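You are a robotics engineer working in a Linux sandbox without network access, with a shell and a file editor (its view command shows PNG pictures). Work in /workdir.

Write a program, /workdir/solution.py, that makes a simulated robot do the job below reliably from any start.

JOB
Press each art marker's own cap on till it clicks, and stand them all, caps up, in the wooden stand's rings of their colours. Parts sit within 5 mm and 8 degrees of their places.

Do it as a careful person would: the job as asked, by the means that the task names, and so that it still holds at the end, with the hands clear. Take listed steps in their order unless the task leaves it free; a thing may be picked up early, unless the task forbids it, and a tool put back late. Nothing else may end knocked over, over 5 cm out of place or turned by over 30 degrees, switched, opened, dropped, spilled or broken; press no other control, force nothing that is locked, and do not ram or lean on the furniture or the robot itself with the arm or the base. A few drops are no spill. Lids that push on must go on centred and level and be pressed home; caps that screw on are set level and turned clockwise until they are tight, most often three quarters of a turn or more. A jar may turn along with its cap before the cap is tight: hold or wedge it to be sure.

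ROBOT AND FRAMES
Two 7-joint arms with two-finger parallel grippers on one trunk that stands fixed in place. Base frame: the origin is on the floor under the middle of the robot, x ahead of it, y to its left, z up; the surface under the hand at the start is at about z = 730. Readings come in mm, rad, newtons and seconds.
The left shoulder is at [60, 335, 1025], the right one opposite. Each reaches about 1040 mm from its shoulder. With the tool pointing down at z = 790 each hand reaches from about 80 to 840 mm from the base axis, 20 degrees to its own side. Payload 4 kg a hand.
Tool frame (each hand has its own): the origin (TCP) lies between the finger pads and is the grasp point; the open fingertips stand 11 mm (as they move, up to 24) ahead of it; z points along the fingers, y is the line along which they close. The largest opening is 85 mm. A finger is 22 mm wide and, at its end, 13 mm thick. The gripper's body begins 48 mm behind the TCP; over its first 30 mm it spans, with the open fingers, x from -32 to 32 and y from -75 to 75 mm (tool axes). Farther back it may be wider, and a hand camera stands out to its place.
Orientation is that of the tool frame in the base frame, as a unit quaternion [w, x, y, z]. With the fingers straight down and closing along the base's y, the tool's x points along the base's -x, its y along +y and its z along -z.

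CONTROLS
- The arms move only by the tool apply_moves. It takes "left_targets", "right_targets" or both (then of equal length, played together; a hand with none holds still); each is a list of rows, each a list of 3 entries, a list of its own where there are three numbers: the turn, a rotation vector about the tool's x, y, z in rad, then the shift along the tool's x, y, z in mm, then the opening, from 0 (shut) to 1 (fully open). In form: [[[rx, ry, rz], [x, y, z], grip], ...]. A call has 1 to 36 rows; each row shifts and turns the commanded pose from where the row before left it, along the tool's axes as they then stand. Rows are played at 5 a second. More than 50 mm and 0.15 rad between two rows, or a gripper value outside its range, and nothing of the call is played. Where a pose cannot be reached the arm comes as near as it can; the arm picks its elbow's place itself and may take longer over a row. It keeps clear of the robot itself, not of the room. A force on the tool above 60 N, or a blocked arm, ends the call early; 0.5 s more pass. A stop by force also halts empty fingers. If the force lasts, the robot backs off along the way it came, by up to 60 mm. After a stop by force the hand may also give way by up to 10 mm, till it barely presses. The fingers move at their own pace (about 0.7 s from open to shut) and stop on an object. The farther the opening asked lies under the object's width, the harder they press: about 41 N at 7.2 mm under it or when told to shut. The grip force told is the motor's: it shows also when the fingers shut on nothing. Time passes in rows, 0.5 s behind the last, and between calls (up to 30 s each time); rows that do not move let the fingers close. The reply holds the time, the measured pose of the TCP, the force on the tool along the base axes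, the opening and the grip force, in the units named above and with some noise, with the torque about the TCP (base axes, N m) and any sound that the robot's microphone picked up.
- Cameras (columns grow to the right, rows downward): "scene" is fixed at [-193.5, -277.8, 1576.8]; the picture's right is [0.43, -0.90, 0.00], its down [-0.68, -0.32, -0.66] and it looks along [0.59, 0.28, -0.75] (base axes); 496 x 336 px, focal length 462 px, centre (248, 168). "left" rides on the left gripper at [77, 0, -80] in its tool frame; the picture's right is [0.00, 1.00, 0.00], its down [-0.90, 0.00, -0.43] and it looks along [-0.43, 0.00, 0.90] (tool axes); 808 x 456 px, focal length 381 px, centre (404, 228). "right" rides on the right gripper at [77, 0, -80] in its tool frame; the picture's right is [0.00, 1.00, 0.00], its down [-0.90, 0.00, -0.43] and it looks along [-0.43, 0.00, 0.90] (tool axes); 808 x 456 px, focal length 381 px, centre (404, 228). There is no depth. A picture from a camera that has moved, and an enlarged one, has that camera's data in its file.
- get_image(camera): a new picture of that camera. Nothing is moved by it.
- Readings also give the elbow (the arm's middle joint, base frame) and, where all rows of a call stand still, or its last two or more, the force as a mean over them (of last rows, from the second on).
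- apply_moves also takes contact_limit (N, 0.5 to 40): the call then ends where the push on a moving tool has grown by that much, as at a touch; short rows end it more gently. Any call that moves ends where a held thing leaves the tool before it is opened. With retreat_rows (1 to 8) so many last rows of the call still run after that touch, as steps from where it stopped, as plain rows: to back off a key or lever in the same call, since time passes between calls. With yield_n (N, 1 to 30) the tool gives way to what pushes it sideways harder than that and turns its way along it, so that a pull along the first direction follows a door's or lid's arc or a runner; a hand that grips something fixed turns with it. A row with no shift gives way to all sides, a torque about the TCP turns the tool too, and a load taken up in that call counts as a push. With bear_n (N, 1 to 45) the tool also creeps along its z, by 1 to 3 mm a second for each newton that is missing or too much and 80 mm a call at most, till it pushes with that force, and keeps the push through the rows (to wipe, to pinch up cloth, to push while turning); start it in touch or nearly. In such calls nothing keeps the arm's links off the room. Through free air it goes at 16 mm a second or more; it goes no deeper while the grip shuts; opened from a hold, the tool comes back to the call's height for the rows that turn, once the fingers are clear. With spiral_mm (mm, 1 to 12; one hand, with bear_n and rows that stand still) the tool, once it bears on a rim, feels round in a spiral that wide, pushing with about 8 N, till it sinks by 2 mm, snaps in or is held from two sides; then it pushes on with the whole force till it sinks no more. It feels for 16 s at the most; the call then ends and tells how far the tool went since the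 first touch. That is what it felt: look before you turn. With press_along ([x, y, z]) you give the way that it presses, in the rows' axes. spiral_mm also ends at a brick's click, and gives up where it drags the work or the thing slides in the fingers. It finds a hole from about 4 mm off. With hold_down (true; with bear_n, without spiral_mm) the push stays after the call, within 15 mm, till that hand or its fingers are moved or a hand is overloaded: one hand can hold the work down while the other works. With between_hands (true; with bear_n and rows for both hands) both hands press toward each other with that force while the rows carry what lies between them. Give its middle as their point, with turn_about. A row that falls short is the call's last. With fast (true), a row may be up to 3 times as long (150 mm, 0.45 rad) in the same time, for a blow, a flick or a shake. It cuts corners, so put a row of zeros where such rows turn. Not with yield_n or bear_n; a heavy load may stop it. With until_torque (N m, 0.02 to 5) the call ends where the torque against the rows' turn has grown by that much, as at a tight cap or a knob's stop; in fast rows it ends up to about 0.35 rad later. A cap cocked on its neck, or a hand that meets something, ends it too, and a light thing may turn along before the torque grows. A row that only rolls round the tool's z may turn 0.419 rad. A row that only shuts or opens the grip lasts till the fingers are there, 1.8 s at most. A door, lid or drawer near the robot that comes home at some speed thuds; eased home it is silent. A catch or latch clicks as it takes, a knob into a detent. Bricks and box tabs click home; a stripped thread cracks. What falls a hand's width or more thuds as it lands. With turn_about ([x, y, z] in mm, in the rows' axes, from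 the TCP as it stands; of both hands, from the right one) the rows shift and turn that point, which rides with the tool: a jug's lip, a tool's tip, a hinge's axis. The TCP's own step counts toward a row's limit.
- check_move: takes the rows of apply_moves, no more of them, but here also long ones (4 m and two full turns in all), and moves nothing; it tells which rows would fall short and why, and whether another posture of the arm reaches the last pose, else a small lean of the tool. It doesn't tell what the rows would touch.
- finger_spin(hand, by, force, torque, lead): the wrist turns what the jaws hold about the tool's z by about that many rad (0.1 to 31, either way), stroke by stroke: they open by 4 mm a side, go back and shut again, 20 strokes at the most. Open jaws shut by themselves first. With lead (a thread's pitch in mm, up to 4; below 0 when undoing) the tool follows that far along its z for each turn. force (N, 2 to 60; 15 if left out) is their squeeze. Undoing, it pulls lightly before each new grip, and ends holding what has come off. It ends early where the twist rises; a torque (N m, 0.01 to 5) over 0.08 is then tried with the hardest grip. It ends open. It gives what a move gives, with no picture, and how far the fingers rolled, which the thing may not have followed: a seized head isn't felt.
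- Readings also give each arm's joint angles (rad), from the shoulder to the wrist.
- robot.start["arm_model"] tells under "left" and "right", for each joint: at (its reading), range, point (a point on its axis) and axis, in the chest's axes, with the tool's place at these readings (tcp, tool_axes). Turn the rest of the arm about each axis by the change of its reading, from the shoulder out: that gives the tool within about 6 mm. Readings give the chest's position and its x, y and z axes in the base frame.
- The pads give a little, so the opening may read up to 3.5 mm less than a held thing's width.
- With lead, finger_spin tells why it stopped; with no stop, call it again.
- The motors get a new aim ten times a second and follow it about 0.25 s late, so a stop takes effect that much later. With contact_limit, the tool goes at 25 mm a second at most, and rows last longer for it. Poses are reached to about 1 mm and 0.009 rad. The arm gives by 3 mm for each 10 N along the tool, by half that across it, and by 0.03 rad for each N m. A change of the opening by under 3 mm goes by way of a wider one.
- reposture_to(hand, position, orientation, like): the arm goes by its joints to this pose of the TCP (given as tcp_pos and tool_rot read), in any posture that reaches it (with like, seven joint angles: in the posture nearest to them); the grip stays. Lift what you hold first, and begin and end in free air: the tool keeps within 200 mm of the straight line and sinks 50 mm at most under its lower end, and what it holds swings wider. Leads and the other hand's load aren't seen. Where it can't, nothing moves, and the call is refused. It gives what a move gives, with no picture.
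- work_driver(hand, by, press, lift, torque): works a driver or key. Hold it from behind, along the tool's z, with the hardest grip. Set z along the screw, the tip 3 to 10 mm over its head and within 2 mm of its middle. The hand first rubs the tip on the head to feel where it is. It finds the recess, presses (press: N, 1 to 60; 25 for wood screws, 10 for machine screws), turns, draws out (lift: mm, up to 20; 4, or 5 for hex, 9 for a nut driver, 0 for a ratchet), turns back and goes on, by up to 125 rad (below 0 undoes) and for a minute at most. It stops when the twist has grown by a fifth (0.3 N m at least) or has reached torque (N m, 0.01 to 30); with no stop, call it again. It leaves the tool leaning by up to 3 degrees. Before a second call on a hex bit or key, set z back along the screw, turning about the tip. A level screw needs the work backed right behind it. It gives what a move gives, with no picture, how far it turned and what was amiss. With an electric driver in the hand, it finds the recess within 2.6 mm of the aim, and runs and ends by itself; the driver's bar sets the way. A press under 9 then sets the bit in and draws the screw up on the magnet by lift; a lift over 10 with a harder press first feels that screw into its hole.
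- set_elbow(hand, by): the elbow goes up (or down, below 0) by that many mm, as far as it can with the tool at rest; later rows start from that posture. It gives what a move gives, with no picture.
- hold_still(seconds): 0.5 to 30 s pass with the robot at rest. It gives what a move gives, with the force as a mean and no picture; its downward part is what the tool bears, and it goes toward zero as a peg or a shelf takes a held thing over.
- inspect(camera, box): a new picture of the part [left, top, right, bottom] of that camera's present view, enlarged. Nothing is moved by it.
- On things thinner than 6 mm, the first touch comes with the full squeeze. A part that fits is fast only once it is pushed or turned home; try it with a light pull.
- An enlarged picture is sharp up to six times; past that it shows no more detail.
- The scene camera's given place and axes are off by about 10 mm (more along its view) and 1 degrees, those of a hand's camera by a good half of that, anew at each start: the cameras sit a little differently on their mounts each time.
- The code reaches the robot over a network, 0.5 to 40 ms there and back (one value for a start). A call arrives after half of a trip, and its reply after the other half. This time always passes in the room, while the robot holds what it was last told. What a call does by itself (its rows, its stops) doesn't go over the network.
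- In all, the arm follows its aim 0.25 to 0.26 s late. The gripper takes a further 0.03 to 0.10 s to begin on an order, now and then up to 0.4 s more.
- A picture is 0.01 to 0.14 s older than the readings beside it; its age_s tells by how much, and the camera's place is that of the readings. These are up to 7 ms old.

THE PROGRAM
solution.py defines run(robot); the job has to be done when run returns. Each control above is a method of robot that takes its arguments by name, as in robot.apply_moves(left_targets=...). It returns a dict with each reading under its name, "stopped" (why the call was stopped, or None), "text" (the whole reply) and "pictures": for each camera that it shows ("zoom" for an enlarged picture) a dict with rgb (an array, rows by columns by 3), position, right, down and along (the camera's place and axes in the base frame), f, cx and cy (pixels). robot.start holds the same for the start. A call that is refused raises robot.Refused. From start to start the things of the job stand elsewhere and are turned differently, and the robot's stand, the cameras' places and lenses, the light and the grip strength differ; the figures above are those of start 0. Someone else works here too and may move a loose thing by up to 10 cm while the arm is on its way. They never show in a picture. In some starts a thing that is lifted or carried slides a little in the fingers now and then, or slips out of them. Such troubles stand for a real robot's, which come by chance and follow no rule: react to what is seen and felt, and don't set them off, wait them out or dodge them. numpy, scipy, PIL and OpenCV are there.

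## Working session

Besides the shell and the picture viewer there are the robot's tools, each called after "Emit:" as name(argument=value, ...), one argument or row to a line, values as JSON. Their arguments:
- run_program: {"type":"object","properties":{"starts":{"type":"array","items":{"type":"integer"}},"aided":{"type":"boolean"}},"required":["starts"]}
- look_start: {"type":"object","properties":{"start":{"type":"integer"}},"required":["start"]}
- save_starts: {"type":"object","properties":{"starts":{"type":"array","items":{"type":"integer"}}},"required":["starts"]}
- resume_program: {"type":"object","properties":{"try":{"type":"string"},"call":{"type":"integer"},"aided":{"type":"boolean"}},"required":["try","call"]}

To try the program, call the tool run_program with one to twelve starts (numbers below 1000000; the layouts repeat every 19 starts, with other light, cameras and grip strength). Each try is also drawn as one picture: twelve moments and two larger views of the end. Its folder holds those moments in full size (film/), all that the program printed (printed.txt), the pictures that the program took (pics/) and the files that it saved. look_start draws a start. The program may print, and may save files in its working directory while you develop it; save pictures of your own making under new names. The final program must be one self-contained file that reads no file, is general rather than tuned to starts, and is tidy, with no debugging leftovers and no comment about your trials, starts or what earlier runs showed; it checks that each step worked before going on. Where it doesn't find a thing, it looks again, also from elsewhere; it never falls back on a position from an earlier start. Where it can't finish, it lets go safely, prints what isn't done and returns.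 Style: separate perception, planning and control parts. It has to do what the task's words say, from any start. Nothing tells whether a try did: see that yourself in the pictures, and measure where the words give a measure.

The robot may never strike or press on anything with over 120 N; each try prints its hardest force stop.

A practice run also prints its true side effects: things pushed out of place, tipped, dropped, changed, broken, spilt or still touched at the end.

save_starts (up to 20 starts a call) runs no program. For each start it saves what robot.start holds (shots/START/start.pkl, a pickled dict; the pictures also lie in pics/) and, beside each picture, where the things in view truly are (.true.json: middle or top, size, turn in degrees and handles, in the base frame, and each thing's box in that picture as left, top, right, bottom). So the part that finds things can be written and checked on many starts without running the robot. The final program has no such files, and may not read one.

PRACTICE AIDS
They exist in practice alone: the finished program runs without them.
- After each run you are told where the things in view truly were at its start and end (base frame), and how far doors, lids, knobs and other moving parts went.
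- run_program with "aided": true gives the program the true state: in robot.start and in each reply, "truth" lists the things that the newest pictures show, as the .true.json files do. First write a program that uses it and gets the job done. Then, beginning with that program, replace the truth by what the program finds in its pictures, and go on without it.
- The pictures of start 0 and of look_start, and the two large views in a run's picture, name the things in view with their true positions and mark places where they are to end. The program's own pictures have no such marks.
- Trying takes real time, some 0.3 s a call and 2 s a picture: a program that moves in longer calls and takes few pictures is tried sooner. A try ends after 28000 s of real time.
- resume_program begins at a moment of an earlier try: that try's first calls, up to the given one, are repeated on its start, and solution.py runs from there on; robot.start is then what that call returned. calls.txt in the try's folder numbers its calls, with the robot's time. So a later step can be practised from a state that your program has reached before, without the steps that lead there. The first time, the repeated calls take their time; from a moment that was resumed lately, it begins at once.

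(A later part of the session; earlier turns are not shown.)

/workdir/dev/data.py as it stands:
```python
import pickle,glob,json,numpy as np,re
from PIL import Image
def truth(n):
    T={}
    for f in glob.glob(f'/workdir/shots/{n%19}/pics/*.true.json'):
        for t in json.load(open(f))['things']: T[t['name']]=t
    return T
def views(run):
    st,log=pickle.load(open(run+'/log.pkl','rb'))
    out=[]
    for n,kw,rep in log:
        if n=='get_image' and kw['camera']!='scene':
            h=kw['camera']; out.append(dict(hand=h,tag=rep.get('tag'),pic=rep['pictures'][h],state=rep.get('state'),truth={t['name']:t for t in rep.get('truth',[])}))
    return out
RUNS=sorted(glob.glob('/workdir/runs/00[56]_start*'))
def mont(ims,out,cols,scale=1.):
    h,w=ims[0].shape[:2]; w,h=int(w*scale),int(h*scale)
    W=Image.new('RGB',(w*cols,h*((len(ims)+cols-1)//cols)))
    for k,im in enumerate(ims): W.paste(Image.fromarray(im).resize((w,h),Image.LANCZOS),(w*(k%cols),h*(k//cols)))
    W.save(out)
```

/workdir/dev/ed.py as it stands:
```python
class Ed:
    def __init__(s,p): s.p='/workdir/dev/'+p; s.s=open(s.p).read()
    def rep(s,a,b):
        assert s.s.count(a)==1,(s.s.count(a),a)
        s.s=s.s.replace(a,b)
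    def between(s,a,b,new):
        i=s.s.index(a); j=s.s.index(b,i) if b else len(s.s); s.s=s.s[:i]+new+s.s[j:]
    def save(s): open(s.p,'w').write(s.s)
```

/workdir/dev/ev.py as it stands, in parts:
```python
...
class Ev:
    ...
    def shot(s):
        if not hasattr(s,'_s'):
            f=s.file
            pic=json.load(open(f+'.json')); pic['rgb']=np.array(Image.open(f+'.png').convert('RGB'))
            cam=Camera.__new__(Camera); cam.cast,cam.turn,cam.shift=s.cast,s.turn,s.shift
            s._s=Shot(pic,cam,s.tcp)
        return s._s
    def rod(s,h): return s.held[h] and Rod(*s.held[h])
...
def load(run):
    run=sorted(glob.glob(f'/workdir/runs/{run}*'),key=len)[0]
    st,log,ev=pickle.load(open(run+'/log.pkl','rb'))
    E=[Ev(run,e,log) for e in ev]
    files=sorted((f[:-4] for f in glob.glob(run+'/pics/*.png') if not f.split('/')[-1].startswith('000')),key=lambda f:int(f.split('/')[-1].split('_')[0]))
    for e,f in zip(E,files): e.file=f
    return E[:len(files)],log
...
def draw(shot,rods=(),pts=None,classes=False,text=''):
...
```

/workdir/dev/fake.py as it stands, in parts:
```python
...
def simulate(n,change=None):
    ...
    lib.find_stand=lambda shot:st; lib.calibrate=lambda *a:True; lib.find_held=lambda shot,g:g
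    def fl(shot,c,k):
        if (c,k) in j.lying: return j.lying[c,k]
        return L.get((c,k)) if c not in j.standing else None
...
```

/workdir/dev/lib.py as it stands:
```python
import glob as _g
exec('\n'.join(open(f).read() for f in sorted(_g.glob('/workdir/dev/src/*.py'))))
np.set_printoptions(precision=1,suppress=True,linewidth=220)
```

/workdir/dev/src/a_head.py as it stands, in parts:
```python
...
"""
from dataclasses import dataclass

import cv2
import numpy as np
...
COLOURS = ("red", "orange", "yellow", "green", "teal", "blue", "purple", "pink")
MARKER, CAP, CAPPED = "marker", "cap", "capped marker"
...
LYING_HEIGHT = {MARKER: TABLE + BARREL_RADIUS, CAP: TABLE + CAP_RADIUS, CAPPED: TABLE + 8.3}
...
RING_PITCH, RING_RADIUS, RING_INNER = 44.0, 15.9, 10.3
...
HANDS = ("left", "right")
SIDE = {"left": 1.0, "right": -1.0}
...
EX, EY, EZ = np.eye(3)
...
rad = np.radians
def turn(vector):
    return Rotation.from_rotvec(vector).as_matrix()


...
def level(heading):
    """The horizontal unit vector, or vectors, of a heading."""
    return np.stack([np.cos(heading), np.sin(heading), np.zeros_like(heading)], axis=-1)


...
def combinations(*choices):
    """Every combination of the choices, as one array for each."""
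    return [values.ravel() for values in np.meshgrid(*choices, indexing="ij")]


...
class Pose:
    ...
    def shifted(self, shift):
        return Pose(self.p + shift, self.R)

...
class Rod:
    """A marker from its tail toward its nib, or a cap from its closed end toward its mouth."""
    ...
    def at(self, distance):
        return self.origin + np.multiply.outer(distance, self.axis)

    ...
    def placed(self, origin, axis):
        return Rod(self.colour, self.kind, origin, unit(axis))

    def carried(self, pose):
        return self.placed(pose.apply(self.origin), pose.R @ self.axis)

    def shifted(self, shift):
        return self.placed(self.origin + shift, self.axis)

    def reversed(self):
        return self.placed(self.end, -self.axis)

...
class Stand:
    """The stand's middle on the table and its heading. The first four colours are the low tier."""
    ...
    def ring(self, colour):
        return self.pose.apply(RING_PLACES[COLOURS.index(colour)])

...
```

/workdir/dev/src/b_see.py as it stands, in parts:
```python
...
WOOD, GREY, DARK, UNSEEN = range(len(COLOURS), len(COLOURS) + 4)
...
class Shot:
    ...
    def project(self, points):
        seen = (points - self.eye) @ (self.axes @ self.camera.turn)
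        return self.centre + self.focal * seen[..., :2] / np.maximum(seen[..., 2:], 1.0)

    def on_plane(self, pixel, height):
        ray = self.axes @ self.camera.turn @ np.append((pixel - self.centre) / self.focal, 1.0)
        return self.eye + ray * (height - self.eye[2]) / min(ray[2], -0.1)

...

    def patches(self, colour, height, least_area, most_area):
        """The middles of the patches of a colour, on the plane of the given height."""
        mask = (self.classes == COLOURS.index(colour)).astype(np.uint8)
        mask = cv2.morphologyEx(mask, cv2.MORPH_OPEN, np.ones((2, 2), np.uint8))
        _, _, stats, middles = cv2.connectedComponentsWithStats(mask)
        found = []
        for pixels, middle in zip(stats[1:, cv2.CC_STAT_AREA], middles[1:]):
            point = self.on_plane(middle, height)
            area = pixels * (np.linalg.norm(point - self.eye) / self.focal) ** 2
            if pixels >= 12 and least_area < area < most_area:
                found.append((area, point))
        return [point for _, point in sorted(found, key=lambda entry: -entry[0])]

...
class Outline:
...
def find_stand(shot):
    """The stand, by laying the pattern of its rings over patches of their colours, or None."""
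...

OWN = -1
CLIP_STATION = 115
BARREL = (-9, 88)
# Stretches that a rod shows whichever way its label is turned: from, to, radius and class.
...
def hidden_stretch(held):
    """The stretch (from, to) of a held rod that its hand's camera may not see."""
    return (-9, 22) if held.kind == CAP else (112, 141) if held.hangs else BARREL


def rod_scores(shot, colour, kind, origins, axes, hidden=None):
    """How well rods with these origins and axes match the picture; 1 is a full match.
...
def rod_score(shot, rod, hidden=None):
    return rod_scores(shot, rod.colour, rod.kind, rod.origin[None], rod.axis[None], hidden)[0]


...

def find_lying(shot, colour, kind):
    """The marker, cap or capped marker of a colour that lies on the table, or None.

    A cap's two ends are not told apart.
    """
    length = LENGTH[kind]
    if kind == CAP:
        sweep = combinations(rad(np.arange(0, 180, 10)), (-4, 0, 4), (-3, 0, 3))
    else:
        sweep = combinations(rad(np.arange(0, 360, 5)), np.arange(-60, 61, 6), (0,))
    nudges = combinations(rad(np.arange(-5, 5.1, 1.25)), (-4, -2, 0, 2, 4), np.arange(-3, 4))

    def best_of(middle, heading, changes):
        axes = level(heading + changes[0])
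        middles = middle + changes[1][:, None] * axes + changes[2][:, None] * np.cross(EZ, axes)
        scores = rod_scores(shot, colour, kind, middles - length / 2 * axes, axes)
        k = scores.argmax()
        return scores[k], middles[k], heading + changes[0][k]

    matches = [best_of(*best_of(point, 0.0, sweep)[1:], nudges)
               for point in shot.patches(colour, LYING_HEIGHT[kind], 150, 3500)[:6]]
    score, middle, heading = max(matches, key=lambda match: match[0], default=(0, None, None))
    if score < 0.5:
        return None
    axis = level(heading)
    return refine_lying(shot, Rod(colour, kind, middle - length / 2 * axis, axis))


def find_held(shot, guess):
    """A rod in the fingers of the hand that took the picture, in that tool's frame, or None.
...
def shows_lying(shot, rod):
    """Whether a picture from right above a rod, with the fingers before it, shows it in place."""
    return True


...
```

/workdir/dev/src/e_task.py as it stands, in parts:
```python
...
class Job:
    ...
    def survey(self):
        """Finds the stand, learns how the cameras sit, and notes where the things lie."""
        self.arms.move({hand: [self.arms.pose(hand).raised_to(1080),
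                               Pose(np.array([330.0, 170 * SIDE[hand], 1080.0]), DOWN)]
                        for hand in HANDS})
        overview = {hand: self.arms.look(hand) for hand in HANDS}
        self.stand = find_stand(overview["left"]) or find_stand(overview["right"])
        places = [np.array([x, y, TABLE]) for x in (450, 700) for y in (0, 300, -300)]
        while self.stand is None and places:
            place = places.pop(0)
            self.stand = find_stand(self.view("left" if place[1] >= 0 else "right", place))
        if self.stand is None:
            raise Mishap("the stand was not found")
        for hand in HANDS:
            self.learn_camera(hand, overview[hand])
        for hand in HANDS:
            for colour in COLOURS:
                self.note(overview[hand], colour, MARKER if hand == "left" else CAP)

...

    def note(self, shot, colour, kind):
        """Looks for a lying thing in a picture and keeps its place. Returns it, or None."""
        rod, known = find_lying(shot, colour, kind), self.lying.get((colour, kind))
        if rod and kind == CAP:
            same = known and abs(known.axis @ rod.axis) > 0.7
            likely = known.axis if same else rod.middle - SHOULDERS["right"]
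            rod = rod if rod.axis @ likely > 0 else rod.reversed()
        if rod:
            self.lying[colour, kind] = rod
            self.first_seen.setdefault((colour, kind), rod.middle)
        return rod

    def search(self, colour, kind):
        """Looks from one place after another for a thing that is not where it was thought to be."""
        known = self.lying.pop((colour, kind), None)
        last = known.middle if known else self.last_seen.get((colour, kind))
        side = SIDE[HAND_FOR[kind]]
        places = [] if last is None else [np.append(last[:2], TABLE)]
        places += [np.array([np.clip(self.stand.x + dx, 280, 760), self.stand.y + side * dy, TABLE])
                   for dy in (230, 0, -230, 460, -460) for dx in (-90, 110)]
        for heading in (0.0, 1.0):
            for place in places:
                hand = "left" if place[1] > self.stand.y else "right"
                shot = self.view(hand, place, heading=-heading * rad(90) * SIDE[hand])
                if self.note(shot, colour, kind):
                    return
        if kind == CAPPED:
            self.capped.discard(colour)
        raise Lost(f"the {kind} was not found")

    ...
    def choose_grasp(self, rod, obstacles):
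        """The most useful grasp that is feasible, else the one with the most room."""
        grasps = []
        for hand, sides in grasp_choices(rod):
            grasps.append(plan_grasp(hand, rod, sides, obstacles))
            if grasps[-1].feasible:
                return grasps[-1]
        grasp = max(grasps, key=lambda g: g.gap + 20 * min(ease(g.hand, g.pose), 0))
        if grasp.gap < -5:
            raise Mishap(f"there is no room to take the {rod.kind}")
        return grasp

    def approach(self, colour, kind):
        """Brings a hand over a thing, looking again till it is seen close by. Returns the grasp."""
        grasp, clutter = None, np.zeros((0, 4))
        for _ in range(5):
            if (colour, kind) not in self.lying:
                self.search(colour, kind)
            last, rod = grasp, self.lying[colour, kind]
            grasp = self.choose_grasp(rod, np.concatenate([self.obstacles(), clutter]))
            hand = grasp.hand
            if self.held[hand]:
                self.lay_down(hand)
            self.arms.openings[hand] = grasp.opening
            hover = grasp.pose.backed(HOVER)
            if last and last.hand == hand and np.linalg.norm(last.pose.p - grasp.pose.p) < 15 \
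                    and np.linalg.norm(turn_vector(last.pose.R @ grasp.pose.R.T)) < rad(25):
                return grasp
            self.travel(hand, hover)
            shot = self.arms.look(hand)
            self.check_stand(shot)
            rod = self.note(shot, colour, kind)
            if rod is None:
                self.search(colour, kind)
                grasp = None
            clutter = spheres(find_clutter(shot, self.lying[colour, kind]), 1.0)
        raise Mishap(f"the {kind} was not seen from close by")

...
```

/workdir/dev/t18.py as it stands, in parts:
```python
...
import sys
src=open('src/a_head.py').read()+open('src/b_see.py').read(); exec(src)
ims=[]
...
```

View /workdir/dev/m.png

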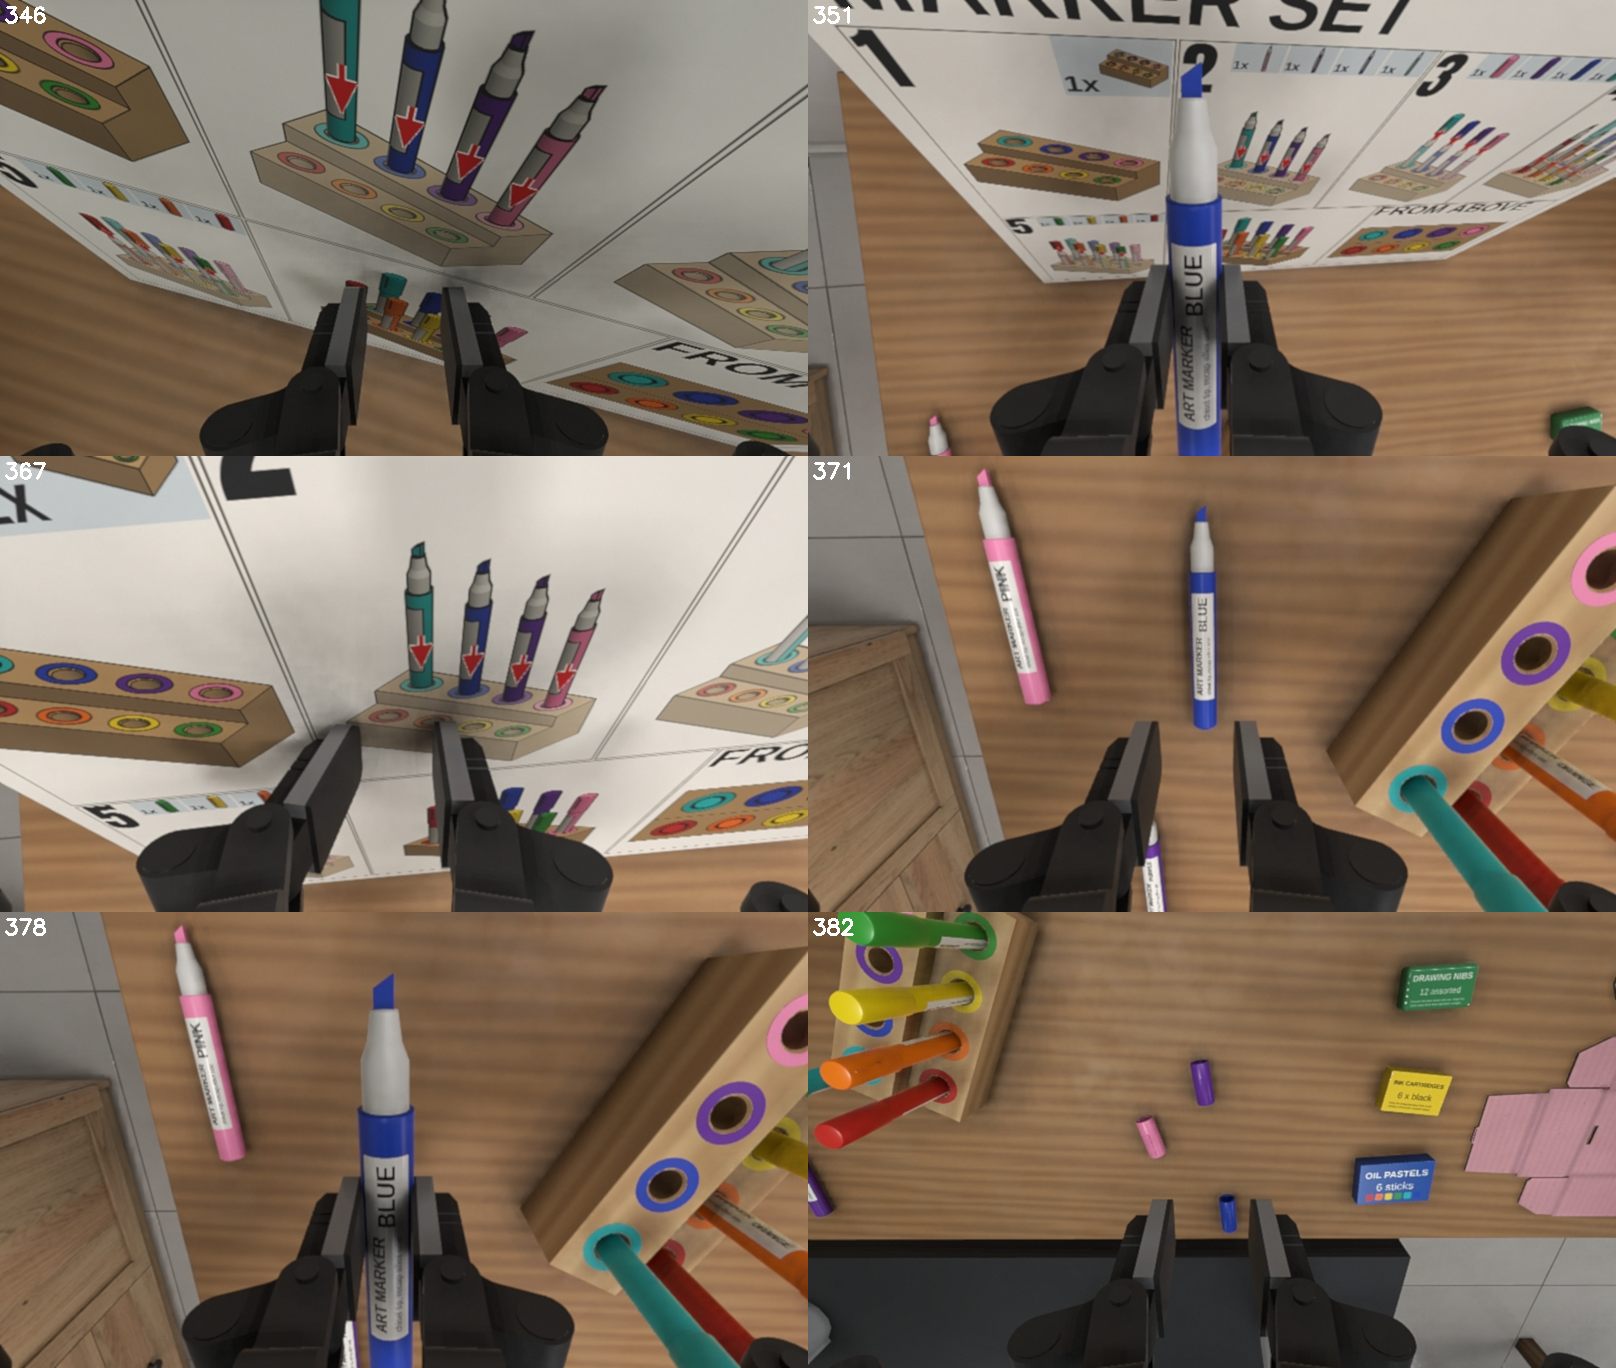

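```bash
cd /workdir/dev; python - <<'E'
from ed import Ed
e=Ed('src/b_see.py')
e.rep('''    def patches(self, colour, height, least_area, most_area):
        """The middles of the patches of a colour, on the plane of the given height."""
        mask = (self.classes == COLOURS.index(colour)).astype(np.uint8)
''','''    @cached_property
    def on_table(self):
        """Which pixels show the table or what is on it, unlike drawings on a white card."""
        plain = cv2.morphologyEx((self.classes > WOOD).astype(np.uint8), cv2.MORPH_OPEN,
                                 np.ones((3, 3), np.uint8))
        _, regions, stats, _ = cv2.connectedComponentsWithStats(1 - plain, connectivity=4)
        return (plain == 0) & (stats[regions, cv2.CC_STAT_AREA] > 0.08 * plain.size)

    def patches(self, colour, height, least_area, most_area):
        """The middles of the patches of a colour on the table, on the plane of the given height."""
        mask = ((self.classes == COLOURS.index(colour)) & self.on_table).astype(np.uint8)
''')
e.save()
e=Ed('src/a_head.py')
e.rep("from dataclasses import dataclass\n","from dataclasses import dataclass\nfrom functools import cached_property\n")
e.save()
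E
cat > t24.py <<'E'
"""false and missed finds in far views, with and without the on_table mask"""
from ev import *
import sys
tot=dict(n=0,ok0=0,ok1=0,bad0=0,bad1=0,st0=0,st1=0)
for run in sys.argv[1:]:
    E,log=load(run); known={}
    fin=[e for e in E if 'learn_camera' not in e.where and e.where[-1]!='survey']; cam={h:next(e for e in fin if e.hand==h) for h in HANDS}
    for e in E:
        if not(e.where[-1] in('survey','view')): continue
        e.turn,e.shift=cam[e.hand].turn,cam[e.hand].shift; s=e.shot; m=s.on_table; tot['n']+=1
        for v,mask in(('0',np.ones_like(m)),('1',m)):
            s.on_table=mask
            st=find_stand(s); t=e.truth.get('marker stand')
            if st and t and np.hypot(st.x-t['centre'][0],st.y-t['centre'][1])<10: tot['st'+v]+=1
            elif st: print(run,e.call,v,'STAND',st)
            for c in COLOURS:
                if c in e.standing: continue
                for k in(CAP,MARKER,CAPPED):
                    r=find_lying(s,c,k)
                    if not r: continue
                    t=e.truth.get(c+' art marker'+(' cap' if k==CAP else ''))
                    if t and np.linalg.norm(r.middle-t['centre'])<14: tot['ok'+v]+=1
                    else:
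                        tot['bad'+v]+=1
                        if v=='1': print(run,e.call,e.hand,c,k,r.middle,'%.2f'%rod_score(s,r),t and t['centre'],e.where[-2])
print(tot)
E
(timeout 570 python t24.py 012_start7 012_start14 012_start15 010_start1 010_start16 > f1.out 2>&1 & timeout 570 python t24.py 012_start11 012_start9 012_start20 011_start2 011_start5 > f2.out 2>&1; wait); cat f1.out f2.out | cut -c1-150 | tail -60
```

```text
012_start20 2 left pink cap [ 530.4 -149.4  738.9] 1.00 None run
012_start20 3 right pink cap [ 529.8 -147.8  738.9] 1.00 None run
012_start20 9 left pink cap [ 529.4 -147.8  738.9] 1.00 None learn_camera
012_start20 13 left pink cap [ 529.1 -148.1  738.9] 1.00 None learn_camera
012_start20 19 right pink cap [ 529.3 -148.1  738.9] 1.00 None learn_camera
012_start20 22 right pink cap [ 529.9 -147.9  738.9] 1.00 None learn_camera
012_start20 94 left pink cap [662.  298.7 738.9] 0.43 None search
012_start20 177 left pink cap [664.6 299.2 738.9] 0.45 None search
011_start2 2 left yellow cap [415.5 136.6 738.9] 0.31 [304.0, -315.0, 740.0] run
011_start2 2 left blue cap [404.4 178.2 738.9] 0.51 [252.0, -268.0, 740.0] run
011_start2 2 left pink cap [ 284.  -151.2  738.9] 1.00 None run
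011_start2 3 right pink cap [ 284.9 -151.8  738.9] 1.00 None run
011_start2 10 left teal cap [281.3 133.8 738.9] 0.43 [385.0, -310.0, 740.0] learn_camera
011_start2 13 left pink cap [ 283.9 -152.   738.9] 1.00 None learn_camera
011_start2 20 right pink cap [ 283.9 -153.3  738.9] 1.00 None learn_camera
011_start2 23 right pink cap [ 284.2 -152.4  738.9] 1.00 None learn_camera
011_start2 166 left pink cap [ 284.4 -150.9  738.9] 1.00 None lay_down
011_start2 169 left orange cap [317.1 -28.6 738.9] 0.48 [460.0, -247.0, 740.0] lay_down
011_start2 233 left pink cap [ 284.3 -151.   738.9] 1.00 None lay_down
011_start2 236 left orange cap [325.1 -34.9 738.9] 0.62 [460.0, -247.0, 740.0] lay_down
011_start2 244 right orange cap [269.  162.8 738.9] 0.48 [460.0, -247.0, 740.0] lay_down
011_start2 244 right pink cap [ 284.  -152.2  738.9] 1.00 None lay_down
011_start2 247 right pink cap [ 295.5 -148.8  738.9] 0.51 None lay_down
011_start2 333 right orange cap [268.7 163.9 738.9] 0.43 [460.0, -247.0, 740.0] lay_down
011_start2 333 right pink cap [ 283.6 -152.2  738.9] 1.00 None lay_down
011_start2 405 left pink cap [ 284.4 -150.8  738.9] 1.00 None lay_down
011_start2 408 left orange cap [324.5 -34.2 738.9] 0.56 [460.0, -247.0, 740.0] lay_down
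011_start2 502 right pink cap [ 283.5 -152.5  738.9] 1.00 None lay_down
011_start2 505 right pink cap [ 296.2 -147.9  738.9] 0.51 None lay_down
011_start5 2 left yellow cap [508.9 131.  738.9] 0.38 [396.0, -320.0, 740.0] run
011_start5 2 left blue cap [487.1 171.5 738.9] 0.43 [326.0, -268.0, 740.0] run
011_start5 2 left pink cap [ 386.1 -144.9  738.9] 1.00 None run
011_start5 3 right pink cap [ 385.5 -144.8  738.9] 1.00 None run
011_start5 9 left pink cap [ 385.5 -144.5  738.9] 1.00 None learn_camera
011_start5 13 left pink cap [ 385.2 -144.7  738.9] 1.00 None learn_camera
011_start5 19 right pink cap [ 385.3 -145.3  738.9] 1.00 None learn_camera
011_start5 22 right pink cap [ 385.  -144.9  738.9] 1.00 None learn_camera
011_start5 27 left yellow cap [515.2 131.8 738.9] 0.38 [396.0, -320.0, 740.0] search
011_start5 27 left blue cap [497.7 171.6 738.9] 0.45 [326.0, -268.0, 740.0] search
011_start5 27 left pink cap [ 376.3 -146.2  738.9] 0.51 None search
011_start5 30 left pink cap [ 380.3 -154.9  738.9] 0.45 None search
011_start5 116 left blue cap [497.3 171.6 738.9] 0.45 [326.0, -268.0, 740.0] search
011_start5 116 left pink cap [ 376.3 -146.4  738.9] 0.58 None search
011_start5 173 left pink cap [ 385.6 -144.   738.9] 0.81 None lay_down
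011_start5 176 left pink cap [ 383.7 -148.6  738.9] 0.50 None lay_down
011_start5 218 left yellow cap [515.  131.8 738.9] 0.51 [396.0, -320.0, 740.0] search
011_start5 218 left blue cap [497.6 171.5 738.9] 0.51 [326.0, -268.0, 740.0] search
011_start5 218 left pink cap [ 385.1 -144.   738.9] 0.46 None search
011_start5 221 left pink cap [ 384.5 -151.7  738.9] 0.51 None search
011_start5 245 left pink cap [ 385.6 -144.2  738.9] 0.81 None lay_down
011_start5 248 left pink cap [ 383.9 -148.3  738.9] 0.50 None lay_down
011_start5 256 right pink cap [ 384.6 -144.6  738.9] 1.00 None lay_down
011_start5 259 right yellow cap [406.3  77.3 738.9] 0.48 [528.0, -236.0, 996.0] lay_down
011_start5 259 right pink cap [ 384.9 -144.2  738.9] 1.00 None lay_down
011_start5 343 right pink cap [ 384.4 -144.7  738.9] 1.00 None lay_down
011_start5 346 right pink cap [ 396.4 -142.   738.9] 0.72 None lay_down
011_start5 418 left pink cap [ 381.8 -155.   738.9] 0.39 None lay_down
011_start5 502 right pink cap [ 384.5 -144.7  738.9] 1.00 None lay_down
011_start5 505 right pink cap [ 384.8 -144.5  738.9] 1.00 None lay_down
{'n': 72, 'ok0': 425, 'ok1': 426, 'bad0': 87, 'bad1': 76, 'st0': 53, 'st1': 53}
```

```bash
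cd /workdir/dev; grep -v 'pink cap' f1.out | cut -c1-150 | tail -40; grep 'pink cap' f1.out | awk '{print $1,$6,$7,$8,$9,$10,$11}' | sort | awk '{k=$1; a[k]=a[k]" "$2$3","$4} END{for(k in a)print k,a[k]}' | cut -c1-400
```

```text
012_start7 2 left yellow cap [435.1 121.2 738.9] 0.31 [263.0, -313.0, 740.0] run
012_start7 2 left blue cap [437.8 180.8 738.9] 0.43 [225.0, -242.0, 740.0] run
012_start7 9 left green cap [293.9 293.7 738.9] 0.31 [405.0, -132.0, 740.0] learn_camera
012_start7 19 right yellow cap [ 284.4 -310.5  738.9] 0.43 [263.0, -313.0, 740.0] learn_camera
012_start7 208 left blue cap [444.  180.5 738.9] 0.34 [225.0, -242.0, 740.0] search
012_start7 357 left blue cap [561.3 291.  738.9] 0.39 [225.0, -242.0, 740.0] lay_down
012_start14 2 left yellow cap [504.8 118.2 738.9] 0.51 [390.0, -332.0, 740.0] run
012_start14 2 left blue cap [515.1 166.5 738.9] 0.43 [374.0, -285.0, 740.0] run
012_start14 177 left teal cap [346.1 129.2 738.9] 0.45 [524.0, -291.0, 740.0] search
012_start14 177 left blue cap [510.3 166.4 738.9] 0.43 None search
012_start15 2 left yellow cap [529.4 140.8 738.9] 0.43 [407.0, -307.0, 740.0] run
012_start15 27 left red cap [526.6 235.6 738.9] 0.31 [378.0, -198.0, 740.0] search
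012_start15 27 left blue cap [524.5 190.6 738.9] 0.31 [392.0, -264.0, 740.0] search
010_start1 2 left yellow cap [597.1 121.9 738.9] 0.50 [498.0, -334.0, 740.0] run
010_start1 27 left yellow cap [607.7 123.9 738.9] 0.15 [498.0, -334.0, 740.0] search
010_start1 27 left blue cap [628.1 174.8 738.9] 0.15 [456.0, -269.0, 740.0] search
010_start1 92 left blue cap [628.6 174.4 738.9] 0.24 [456.0, -269.0, 740.0] search
010_start1 152 left blue cap [617.1 174.4 738.9] 0.38 [456.0, -269.0, 740.0] search
010_start1 588 right blue cap [ 901.6 -274.2  738.9] 0.64 [653.0, -78.0, 877.0] search
010_start1 647 right blue cap [ 450.5 -387.4  738.9] 0.56 [653.0, -78.0, 877.0] search
010_start1 718 right blue cap [ 451.3 -385.5  738.9] 0.50 [653.0, -78.0, 877.0] search
010_start1 729 right blue cap [ 900.4 -275.9  738.9] 0.41 [653.0, -78.0, 877.0] search
010_start1 788 right blue cap [ 450.6 -386.   738.9] 0.31 [653.0, -78.0, 877.0] search
010_start1 799 right blue cap [ 902.7 -272.3  738.9] 0.52 [653.0, -78.0, 877.0] search
010_start1 858 right blue cap [ 450.9 -387.   738.9] 0.58 [653.0, -78.0, 877.0] search
010_start1 869 right blue cap [ 901.6 -273.9  738.9] 0.44 [653.0, -78.0, 877.0] search
010_start1 928 right blue cap [ 448.5 -390.1  738.9] 0.48 [653.0, -78.0, 877.0] search
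010_start16 2 left yellow cap [424.1 113.2 738.9] 0.43 [242.0, -318.0, 740.0] run
010_start16 2 left blue cap [414.6 178.4 738.9] 0.51 [268.0, -269.0, 740.0] run
{'n': 188, 'ok0': 383, 'ok1': 384, 'bad0': 97, 'bad1': 65, 'st0': 41, 'st1': 41}
010_start1  [529.1,-147.7 [529.2,-147.5 [529.3,-147.8 [529.3,-147.8 [529.5,-147.7 [529.7,-148.2 [662.1299.2,738.9] [663.299.5,738.9] [663.5299.5,738.9]
012_start7  [321.2,-161. [321.3,-162.4 [321.5,-160.7 [321.5,-161. [321.8,-161. [322.3,-161.2 [323.,-160.8 [462.9287.2,738.9]
012_start14  [354.7,-131.2 [354.9,-130.8 [355.2,-132.1 [355.8,-129.9 [356.5,-130.2 [356.5,-130.7
012_start15  [402.,-155.1 [402.2,-154.9 [402.3,-154.5 [402.3,-154.6 [402.4,-153.8 [402.4,-154.9 [403.2,-154.3
010_start16  [249.2,-147.1 [249.6,-147.1 [250.2,-147. [250.3,-146.8 [250.3,-147. [250.4,-146.2
```

```bash
cd /workdir/dev; python - <<'E'
from ed import Ed
e=Ed('src/b_see.py')
e.rep('''def find_lying(shot, colour, kind):
    """The marker, cap or capped marker of a colour that lies on the table, or None.

    A cap's two ends are not told apart.
    """''','''def find_lying(shot, colour, kind, stand, least_score):
    """The marker, cap or capped marker of a colour that lies on the table, or None.

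    A cap's two ends are not told apart.
    """''')
e.rep('''    matches = [best_of(*best_of(point, 0.0, sweep)[1:], nudges)
               for point in shot.patches(colour, LYING_HEIGHT[kind], 150, 3500)[:6]]
''','''    ring = shot.on_plane(shot.project(stand.ring(colour)), LYING_HEIGHT[kind])
    matches = [best_of(*best_of(point, 0.0, sweep)[1:], nudges)
               for point in shot.patches(colour, LYING_HEIGHT[kind], 150, 3500)[:7]
               if np.linalg.norm(point - ring) > RING_RADIUS + 3]
''')
e.rep("    if score < 0.5:\n        return None\n    axis = level(heading)","    if score < least_score:\n        return None\n    axis = level(heading)")
e.save()
E
cat > t25.py <<'E'
"""scores of true finds: overview, search, hover; pre-grip scores"""
from ev import *
import sys,collections
S=collections.defaultdict(list)
def level_of(s,c,k,st):
    for l in(0.9,0.8,0.7,0.6,0.5):
        r=find_lying(s,c,k,st,l)
        if r: return l,r
    return 0,None
for run in sys.argv[1:]:
    E,log=load(run)
    for i,e in enumerate(E):
        if 'grip' in e.where:
            c,k,o,a=e.target; st=Stand(*e.stand); r=Rod(*e.target)
            for d in(0,4,-4,8,-8,15,-15,30,-30,54,-54,99):
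                q=r.shifted(d*a) if d!=99 else r.reversed()
                if k==CAP and d==99: continue
                al,asd=combinations((-2,0,2),(-1.5,0,1.5)); O=q.origin+np.outer(al,q.axis)+np.outer(asd,np.cross(EZ,q.axis))
                S['g',k,d].append(rod_scores(e.shot,c,k,O,np.tile(q.axis,(9,1)),(-9,88) if k!=CAP else None).max())
            S['hover',k].append(level_of(E[i-1].shot,c,k,st)[0])
            if 'search' in E[i-2].where: S['search',k].append(level_of(E[i-2].shot,c,k,st)[0])
for k,v in sorted(S.items(),key=str):
    v=np.sort(v); print(k,len(v),np.round(v[:4],2).tolist(),'med %.2f'%np.median(v),np.round(v[-3:],2).tolist())
E
timeout 570 python t25.py 012_start7 012_start14 012_start15 012_start11 012_start9 012_start20
python - <<'E'
from ev import *
E,log=load('010_start1'); ims=[]
for c in (588,647):
    e=[e for e in E if e.call==c][0]; r=find_lying(e.shot,'blue',CAP,Stand(*e.stand),0.5); ims+=[draw(e.shot,[r],text=str(c)),e.shot.rgb.astype(np.uint8)*e.shot.on_table[...,None]]
mont(ims,'m.png',2,1)
E
```

```text
('g', 'cap', -15) 48 [0.16, 0.17, 0.17, 0.17] med 0.17 [0.26, 0.3, 0.3]
('g', 'cap', -30) 48 [0.04, 0.04, 0.04, 0.04] med 0.04 [0.04, 0.04, 0.05]
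('g', 'cap', -4) 48 [0.81, 0.81, 0.82, 0.91] med 0.91 [1.0, 1.0, 1.0]
('g', 'cap', -54) 48 [0.0, 0.0, 0.0, 0.0] med 0.01 [0.01, 0.01, 0.01]
('g', 'cap', -8) 48 [0.26, 0.29, 0.29, 0.29] med 0.29 [0.29, 0.32, 0.36]
('g', 'cap', 0) 48 [1.0, 1.0, 1.0, 1.0] med 1.00 [1.0, 1.0, 1.0]
('g', 'cap', 15) 48 [0.29, 0.29, 0.29, 0.29] med 0.29 [0.4, 0.43, 0.54]
('g', 'cap', 30) 48 [0.04, 0.04, 0.04, 0.04] med 0.06 [0.17, 0.17, 0.21]
('g', 'cap', 4) 48 [1.0, 1.0, 1.0, 1.0] med 1.00 [1.0, 1.0, 1.0]
('g', 'cap', 54) 48 [0.01, 0.01, 0.01, 0.01] med 0.02 [0.02, 0.03, 0.03]
('g', 'cap', 8) 48 [0.36, 0.4, 0.4, 0.4] med 0.40 [0.7, 1.0, 1.0]
('g', 'marker', -15) 52 [0.0, 0.0, 0.05, 0.05] med 0.07 [0.08, 0.08, 0.09]
('g', 'marker', -30) 52 [0.0, 0.0, 0.01, 0.01] med 0.02 [0.03, 0.03, 0.04]
('g', 'marker', -4) 52 [0.0, 0.0, 0.63, 0.64] med 0.78 [0.99, 1.0, 1.0]
('g', 'marker', -54) 52 [0.0, 0.0, 0.0, 0.01] med 0.09 [0.11, 0.11, 0.12]
('g', 'marker', -8) 52 [0.0, 0.0, 0.21, 0.21] med 0.27 [0.32, 0.35, 0.38]
('g', 'marker', 0) 52 [0.0, 0.0, 0.82, 0.82] med 0.98 [1.0, 1.0, 1.0]
('g', 'marker', 15) 52 [0.0, 0.0, 0.01, 0.01] med 0.01 [0.02, 0.02, 0.02]
('g', 'marker', 30) 52 [0.0, 0.0, 0.0, 0.0] med 0.01 [0.04, 0.05, 0.06]
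('g', 'marker', 4) 52 [0.0, 0.0, 0.62, 0.7] med 0.90 [0.96, 0.96, 0.96]
('g', 'marker', 54) 52 [0.03, 0.03, 0.04, 0.04] med 0.13 [0.23, 0.28, 0.29]
('g', 'marker', 8) 52 [0.0, 0.0, 0.07, 0.08] med 0.12 [0.17, 0.18, 0.23]
('g', 'marker', 99) 52 [0.0, 0.0, 0.01, 0.01] med 0.01 [0.09, 0.1, 0.11]
('hover', 'cap') 48 [0.9, 0.9, 0.9, 0.9] med 0.90 [0.9, 0.9, 0.9]
('hover', 'marker') 52 [0.9, 0.9, 0.9, 0.9] med 0.90 [0.9, 0.9, 0.9]
('search', 'cap') 1 [0.9] med 0.90 [0.9]
('search', 'marker') 8 [0.9, 0.9, 0.9, 0.9] med 0.90 [0.9, 0.9, 0.9]
```

View /workdir/dev/m.png

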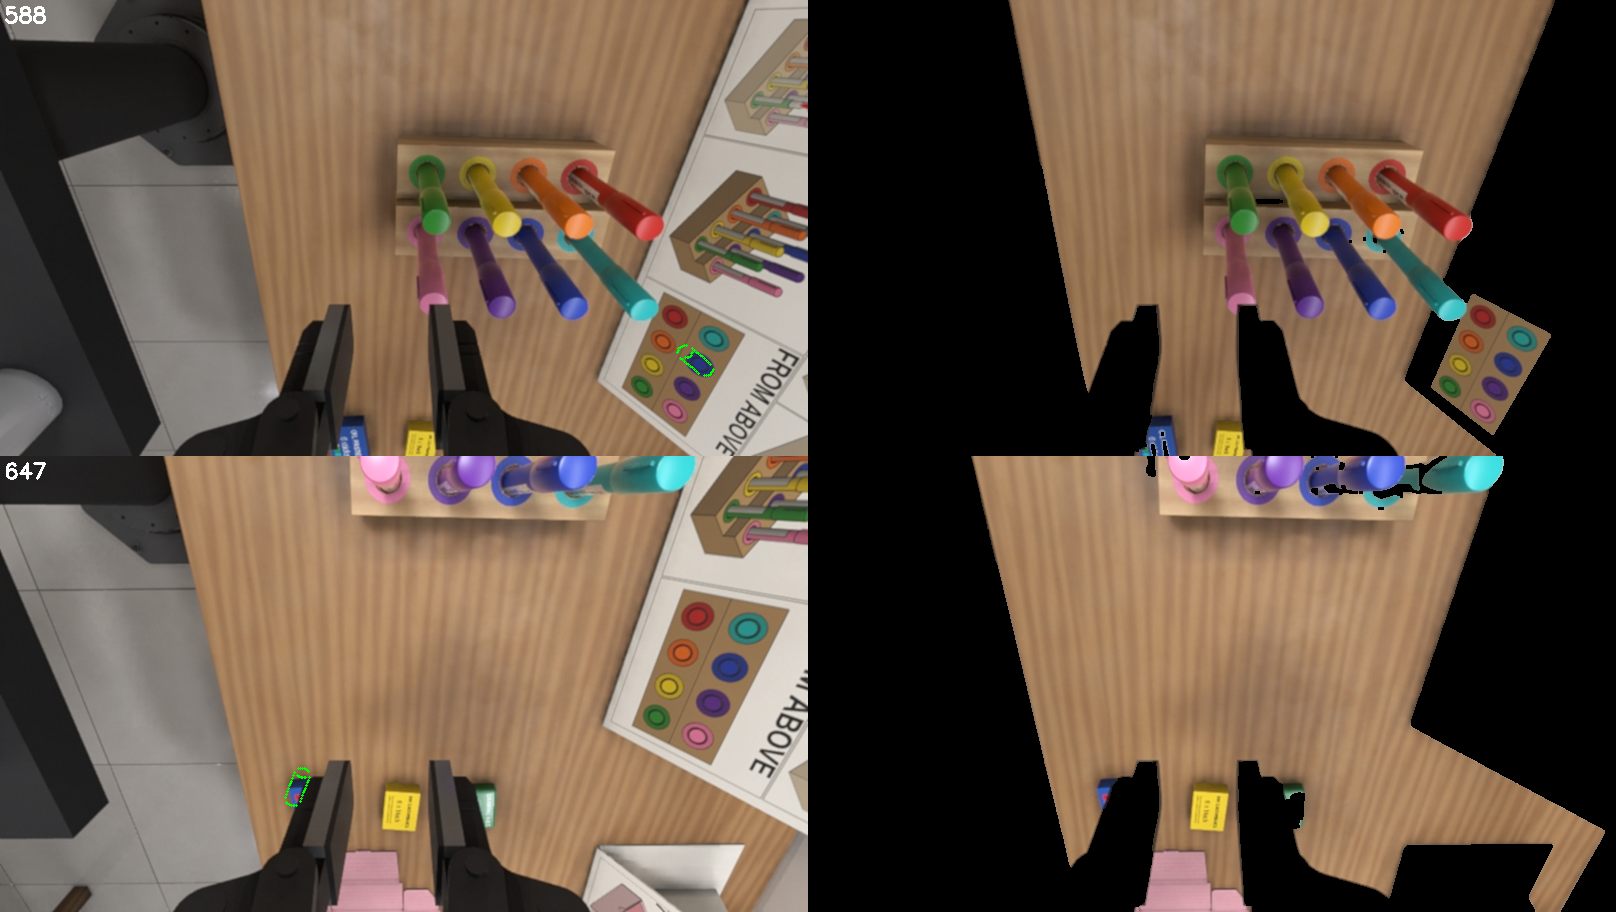

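```bash
cd /workdir/dev; python - <<'E'
from ed import Ed
e=Ed('src/b_see.py')
e.rep('''    """Whether a picture from right above a rod, with the fingers before it, shows it in place."""
    return True
''','''    """Whether a picture from just above a rod shows it in its place."""
    along, aside = combinations((-2, 0, 2), (-1.5, 0, 1.5))
    origins = rod.at(along) + np.outer(aside, np.cross(EZ, rod.axis))
    return rod_scores(shot, rod.colour, rod.kind, origins, np.tile(rod.axis, (len(origins), 1)),
                      None if rod.kind == CAP else BARREL).max() > 0.42
''')
e.rep('''OWN = -1
''','''OWN = -1
CLEAR, FAIR, FAINT = 0.8, 0.65, 0.5
''')
e.save()
e=Ed('src/e_task.py')
e.rep('MARKER if hand == "left" else CAP)','MARKER if hand == "left" else CAP, CLEAR)')
e.rep("def note(self, shot, colour, kind):","def note(self, shot, colour, kind, least_score):")
e.rep("        rod, known = find_lying(shot, colour, kind), self.lying.get((colour, kind))\n","        rod = find_lying(shot, colour, kind, self.stand, least_score)\n        known = self.lying.get((colour, kind))\n")
e.rep("for heading in (0.0, 1.0):","for heading, least_score in ((0.0, CLEAR), (rad(-90), FAIR)):")
e.rep("heading=-heading * rad(90) * SIDE[hand])\n                if self.note(shot, colour, kind):","heading=heading * SIDE[hand])\n                if self.note(shot, colour, kind, least_score):")
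e.rep("rod = self.note(shot, colour, kind)\n","rod = self.note(shot, colour, kind, FAINT)\n")
e.rep('''        if grasp.gap < -5:
''','''        if grasp.gap < -5:
            del self.lying[rod.colour, rod.kind]
''')
e.save()
E
sed -i 's/def fl(shot,c,k):/def fl(shot,c,k,*a):/' fake.py
python t19.py 012_start11:369 012_start11:372 012_start14:233 012_start14:235 012_start14:554 012_start15:84 012_start15:86 012_start7:132 012_start7:134 012_start9:274
```

```text
012_start11:369 true mid [ 4.6  0.4 79.5] tilt 1 | fit mid [ 5.7  0.5 71.2] tilt 1.7 pitch -96.6 w None
012_start11:372 true mid [ 4.9  0.9 79.7] tilt 2 | fit mid [ 5.3  0.6 80.2] tilt 1.6 pitch -95.0 w None
012_start14:233 true mid [ 6.3 -1.  78.8] tilt 0 | fit mid [ 6.5 -0.7 78.2] tilt 0.6 pitch -95.5 w None
012_start14:235 true mid [ 6.3 -0.3 78.4] tilt 0 | fit mid [10.5 -0.6 67.1] tilt 0.2 pitch -95.2 w None
012_start14:554 true mid [ 7.8 -0.1 75.7] tilt 0 | fit mid [ 7.1  0.  71.4] tilt 2.0 pitch -97.3 w None
012_start15:84 true mid [ 6.2  0.9 79.4] tilt 1 | fit mid [ 4.9  0.5 74.8] tilt 3.2 pitch -98.3 w None
012_start15:86 true mid [ 5.4  0.2 80. ] tilt 3 | fit mid [ 9.3  0.2 83. ] tilt 2.4 pitch -100.6 w None
012_start7:132 true mid [ 3.6  0.  78.2] tilt 0 | fit mid [ 4.   0.3 80.1] tilt 0.6 pitch -95.0 w None
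012_start7:134 true mid [ 3.7  0.2 78.4] tilt 0 | fit mid [ 7.9  0.2 81.2] tilt 5.6 pitch -100.6 w None
012_start9:274 true mid [ 4.9  0.1 81.8] tilt 0 | fit mid [ 5.6  0.4 77. ] tilt 1.0 pitch -96.4 w None
```

View /workdir/dev/m.png

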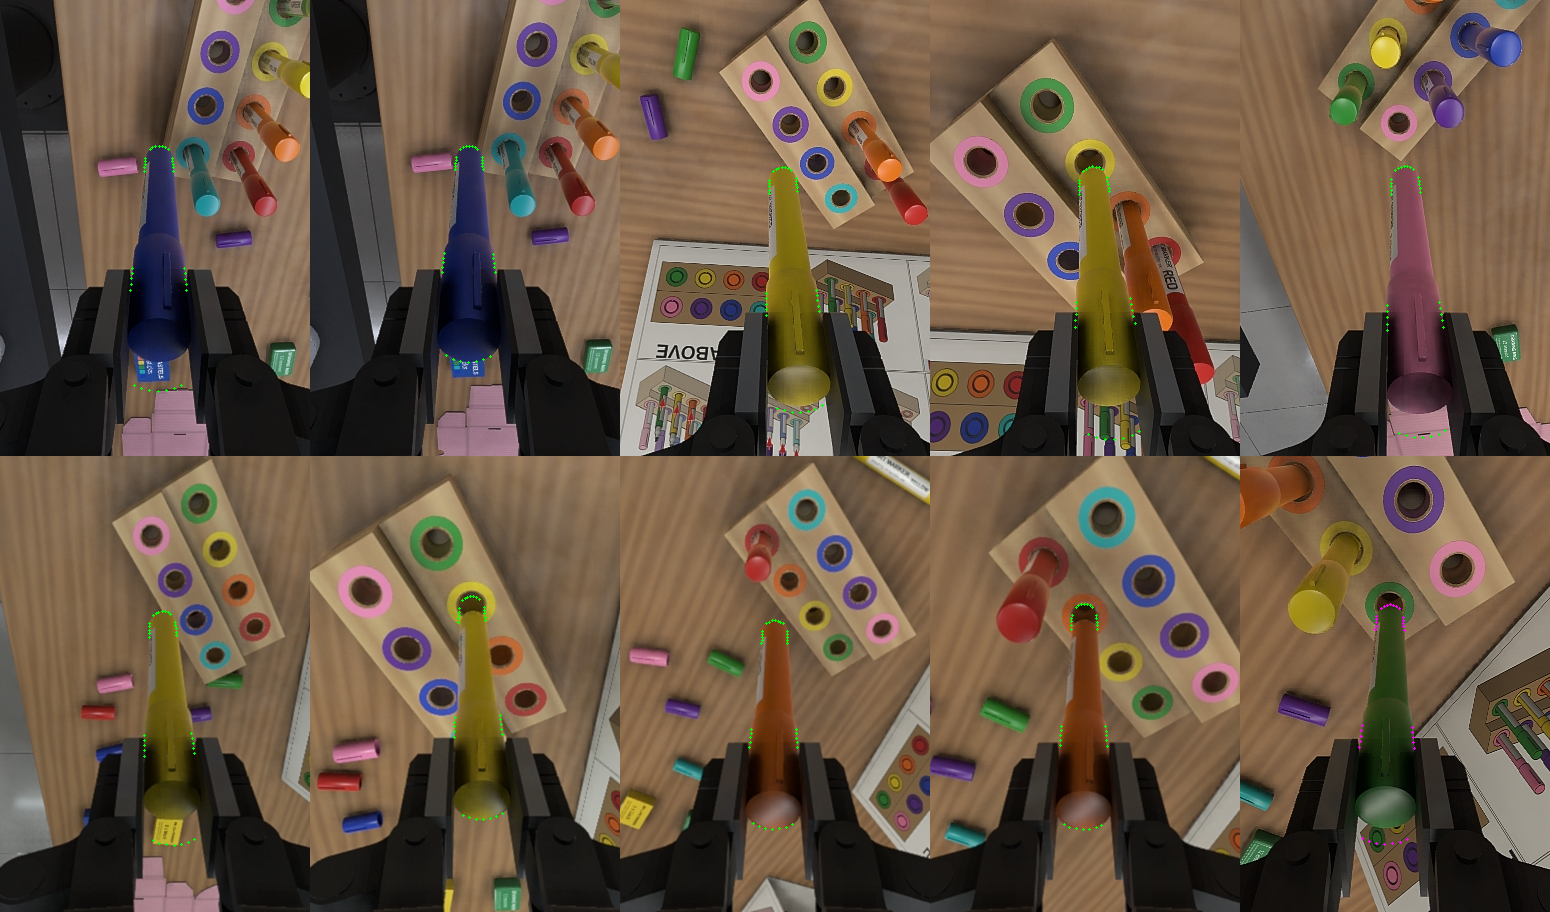

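```bash
cd /workdir/dev; cat > t26.py <<'E'
"""second look over the ring: score of the earlier estimate vs refit"""
from ev import *
import sys
for run in sys.argv[1:]:
    E,log=load(run)
    for e in E:
        if e.where[-1]!='bring_over_ring': continue
        h=e.rod('right'); sc=lambda r:rod_score(e.shot,r.carried(e.shot.tool),hidden_stretch(r))
        f=find_held(e.shot,h) or h; out='%s %d %s d %.1f held %.2f seen %.2f |'%(run[9:],e.call,h.colour,np.linalg.norm(f.origin-h.origin),sc(h),sc(f))
        for sl,sw in((10,0),(0,8),(0,-8),(0,20)):
            R=turn(rad(sw)*EY); g=h.placed(14*EZ+R@(h.origin-14*EZ)+sl*h.axis,R@h.axis); out+=' %.2f'%sc(g)
        if sc(h)<0.45 or np.linalg.norm(f.origin-h.origin)>6: print(out)
E
(timeout 570 python t26.py 012_start7 012_start14 012_start15 011_start2 011_start8 > f1.out 2>&1 & timeout 570 python t26.py 012_start11 012_start9 012_start20 011_start5 011_start12 > f2.out 2>&1; wait); cat f1.out f2.out
```

```text
7 134 orange d 10.5 held 0.36 seen 0.20 | 0.05 0.29 0.14 0.05
7 139 orange d 0.8 held 0.37 seen 0.34 | 0.18 0.32 0.13 0.02
7 196 yellow d 5.3 held 0.31 seen 0.38 | 0.06 0.17 0.13 0.05
14 153 orange d 2.2 held 0.34 seen 0.62 | 0.12 0.08 0.07 0.01
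14 235 yellow d 11.7 held 0.61 seen 0.54 | 0.14 0.24 0.06 0.03
14 243 yellow d 7.0 held 0.38 seen 0.40 | 0.08 0.17 0.09 0.02
14 556 pink d 6.9 held 0.23 seen 1.00 | 0.06 0.02 0.03 0.03
15 86 yellow d 10.5 held 0.10 seen 0.38 | 0.06 0.08 0.02 0.02
15 91 yellow d 7.2 held 0.40 seen 0.36 | 0.06 0.19 0.08 0.03
15 263 orange d 6.0 held 0.38 seen 0.50 | 0.15 0.33 0.08 0.05
2 102 yellow d 4.8 held 0.29 seen 0.50 | 0.07 0.11 0.12 0.04
2 472 orange d 3.7 held 0.31 seen 0.39 | 0.14 0.08 0.10 0.03
8 200 orange d 20.7 held 0.24 seen 0.20 | 0.04 0.22 0.17 0.02
8 300 yellow d 6.3 held 0.28 seen 0.37 | 0.04 0.17 0.07 0.01
8 378 green d 1.0 held 0.40 seen 0.70 | 0.03 0.20 0.07 0.02
8 540 blue d 7.9 held 0.29 seen 0.44 | 0.12 0.20 0.13 0.03
8 601 purple d 1.3 held 0.36 seen 0.64 | 0.07 0.12 0.09 0.02
8 662 pink d 0.5 held 0.40 seen 0.61 | 0.13 0.20 0.05 0.01
11 134 orange d 2.1 held 0.25 seen 0.54 | 0.07 0.07 0.08 0.03
9 211 yellow d 3.5 held 0.29 seen 0.64 | 0.13 0.08 0.11 0.06
9 274 green d 6.0 held 0.53 seen 0.64 | 0.19 0.07 0.08 0.03
20 164 orange d 0.7 held 0.33 seen 0.35 | 0.03 0.17 0.13 0.04
20 235 yellow d 4.7 held 0.35 seen 0.50 | 0.13 0.16 0.12 0.03
5 208 orange d 17.2 held 0.24 seen 0.72 | 0.25 0.11 0.10 0.01
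5 318 yellow d 6.4 held 0.40 seen 0.64 | 0.29 0.20 0.14 0.04
5 396 green d 5.3 held 0.30 seen 0.54 | 0.05 0.17 0.13 0.02
12 615 purple d 1.0 held 0.36 seen 0.41 | 0.06 0.05 0.10 0.03
```

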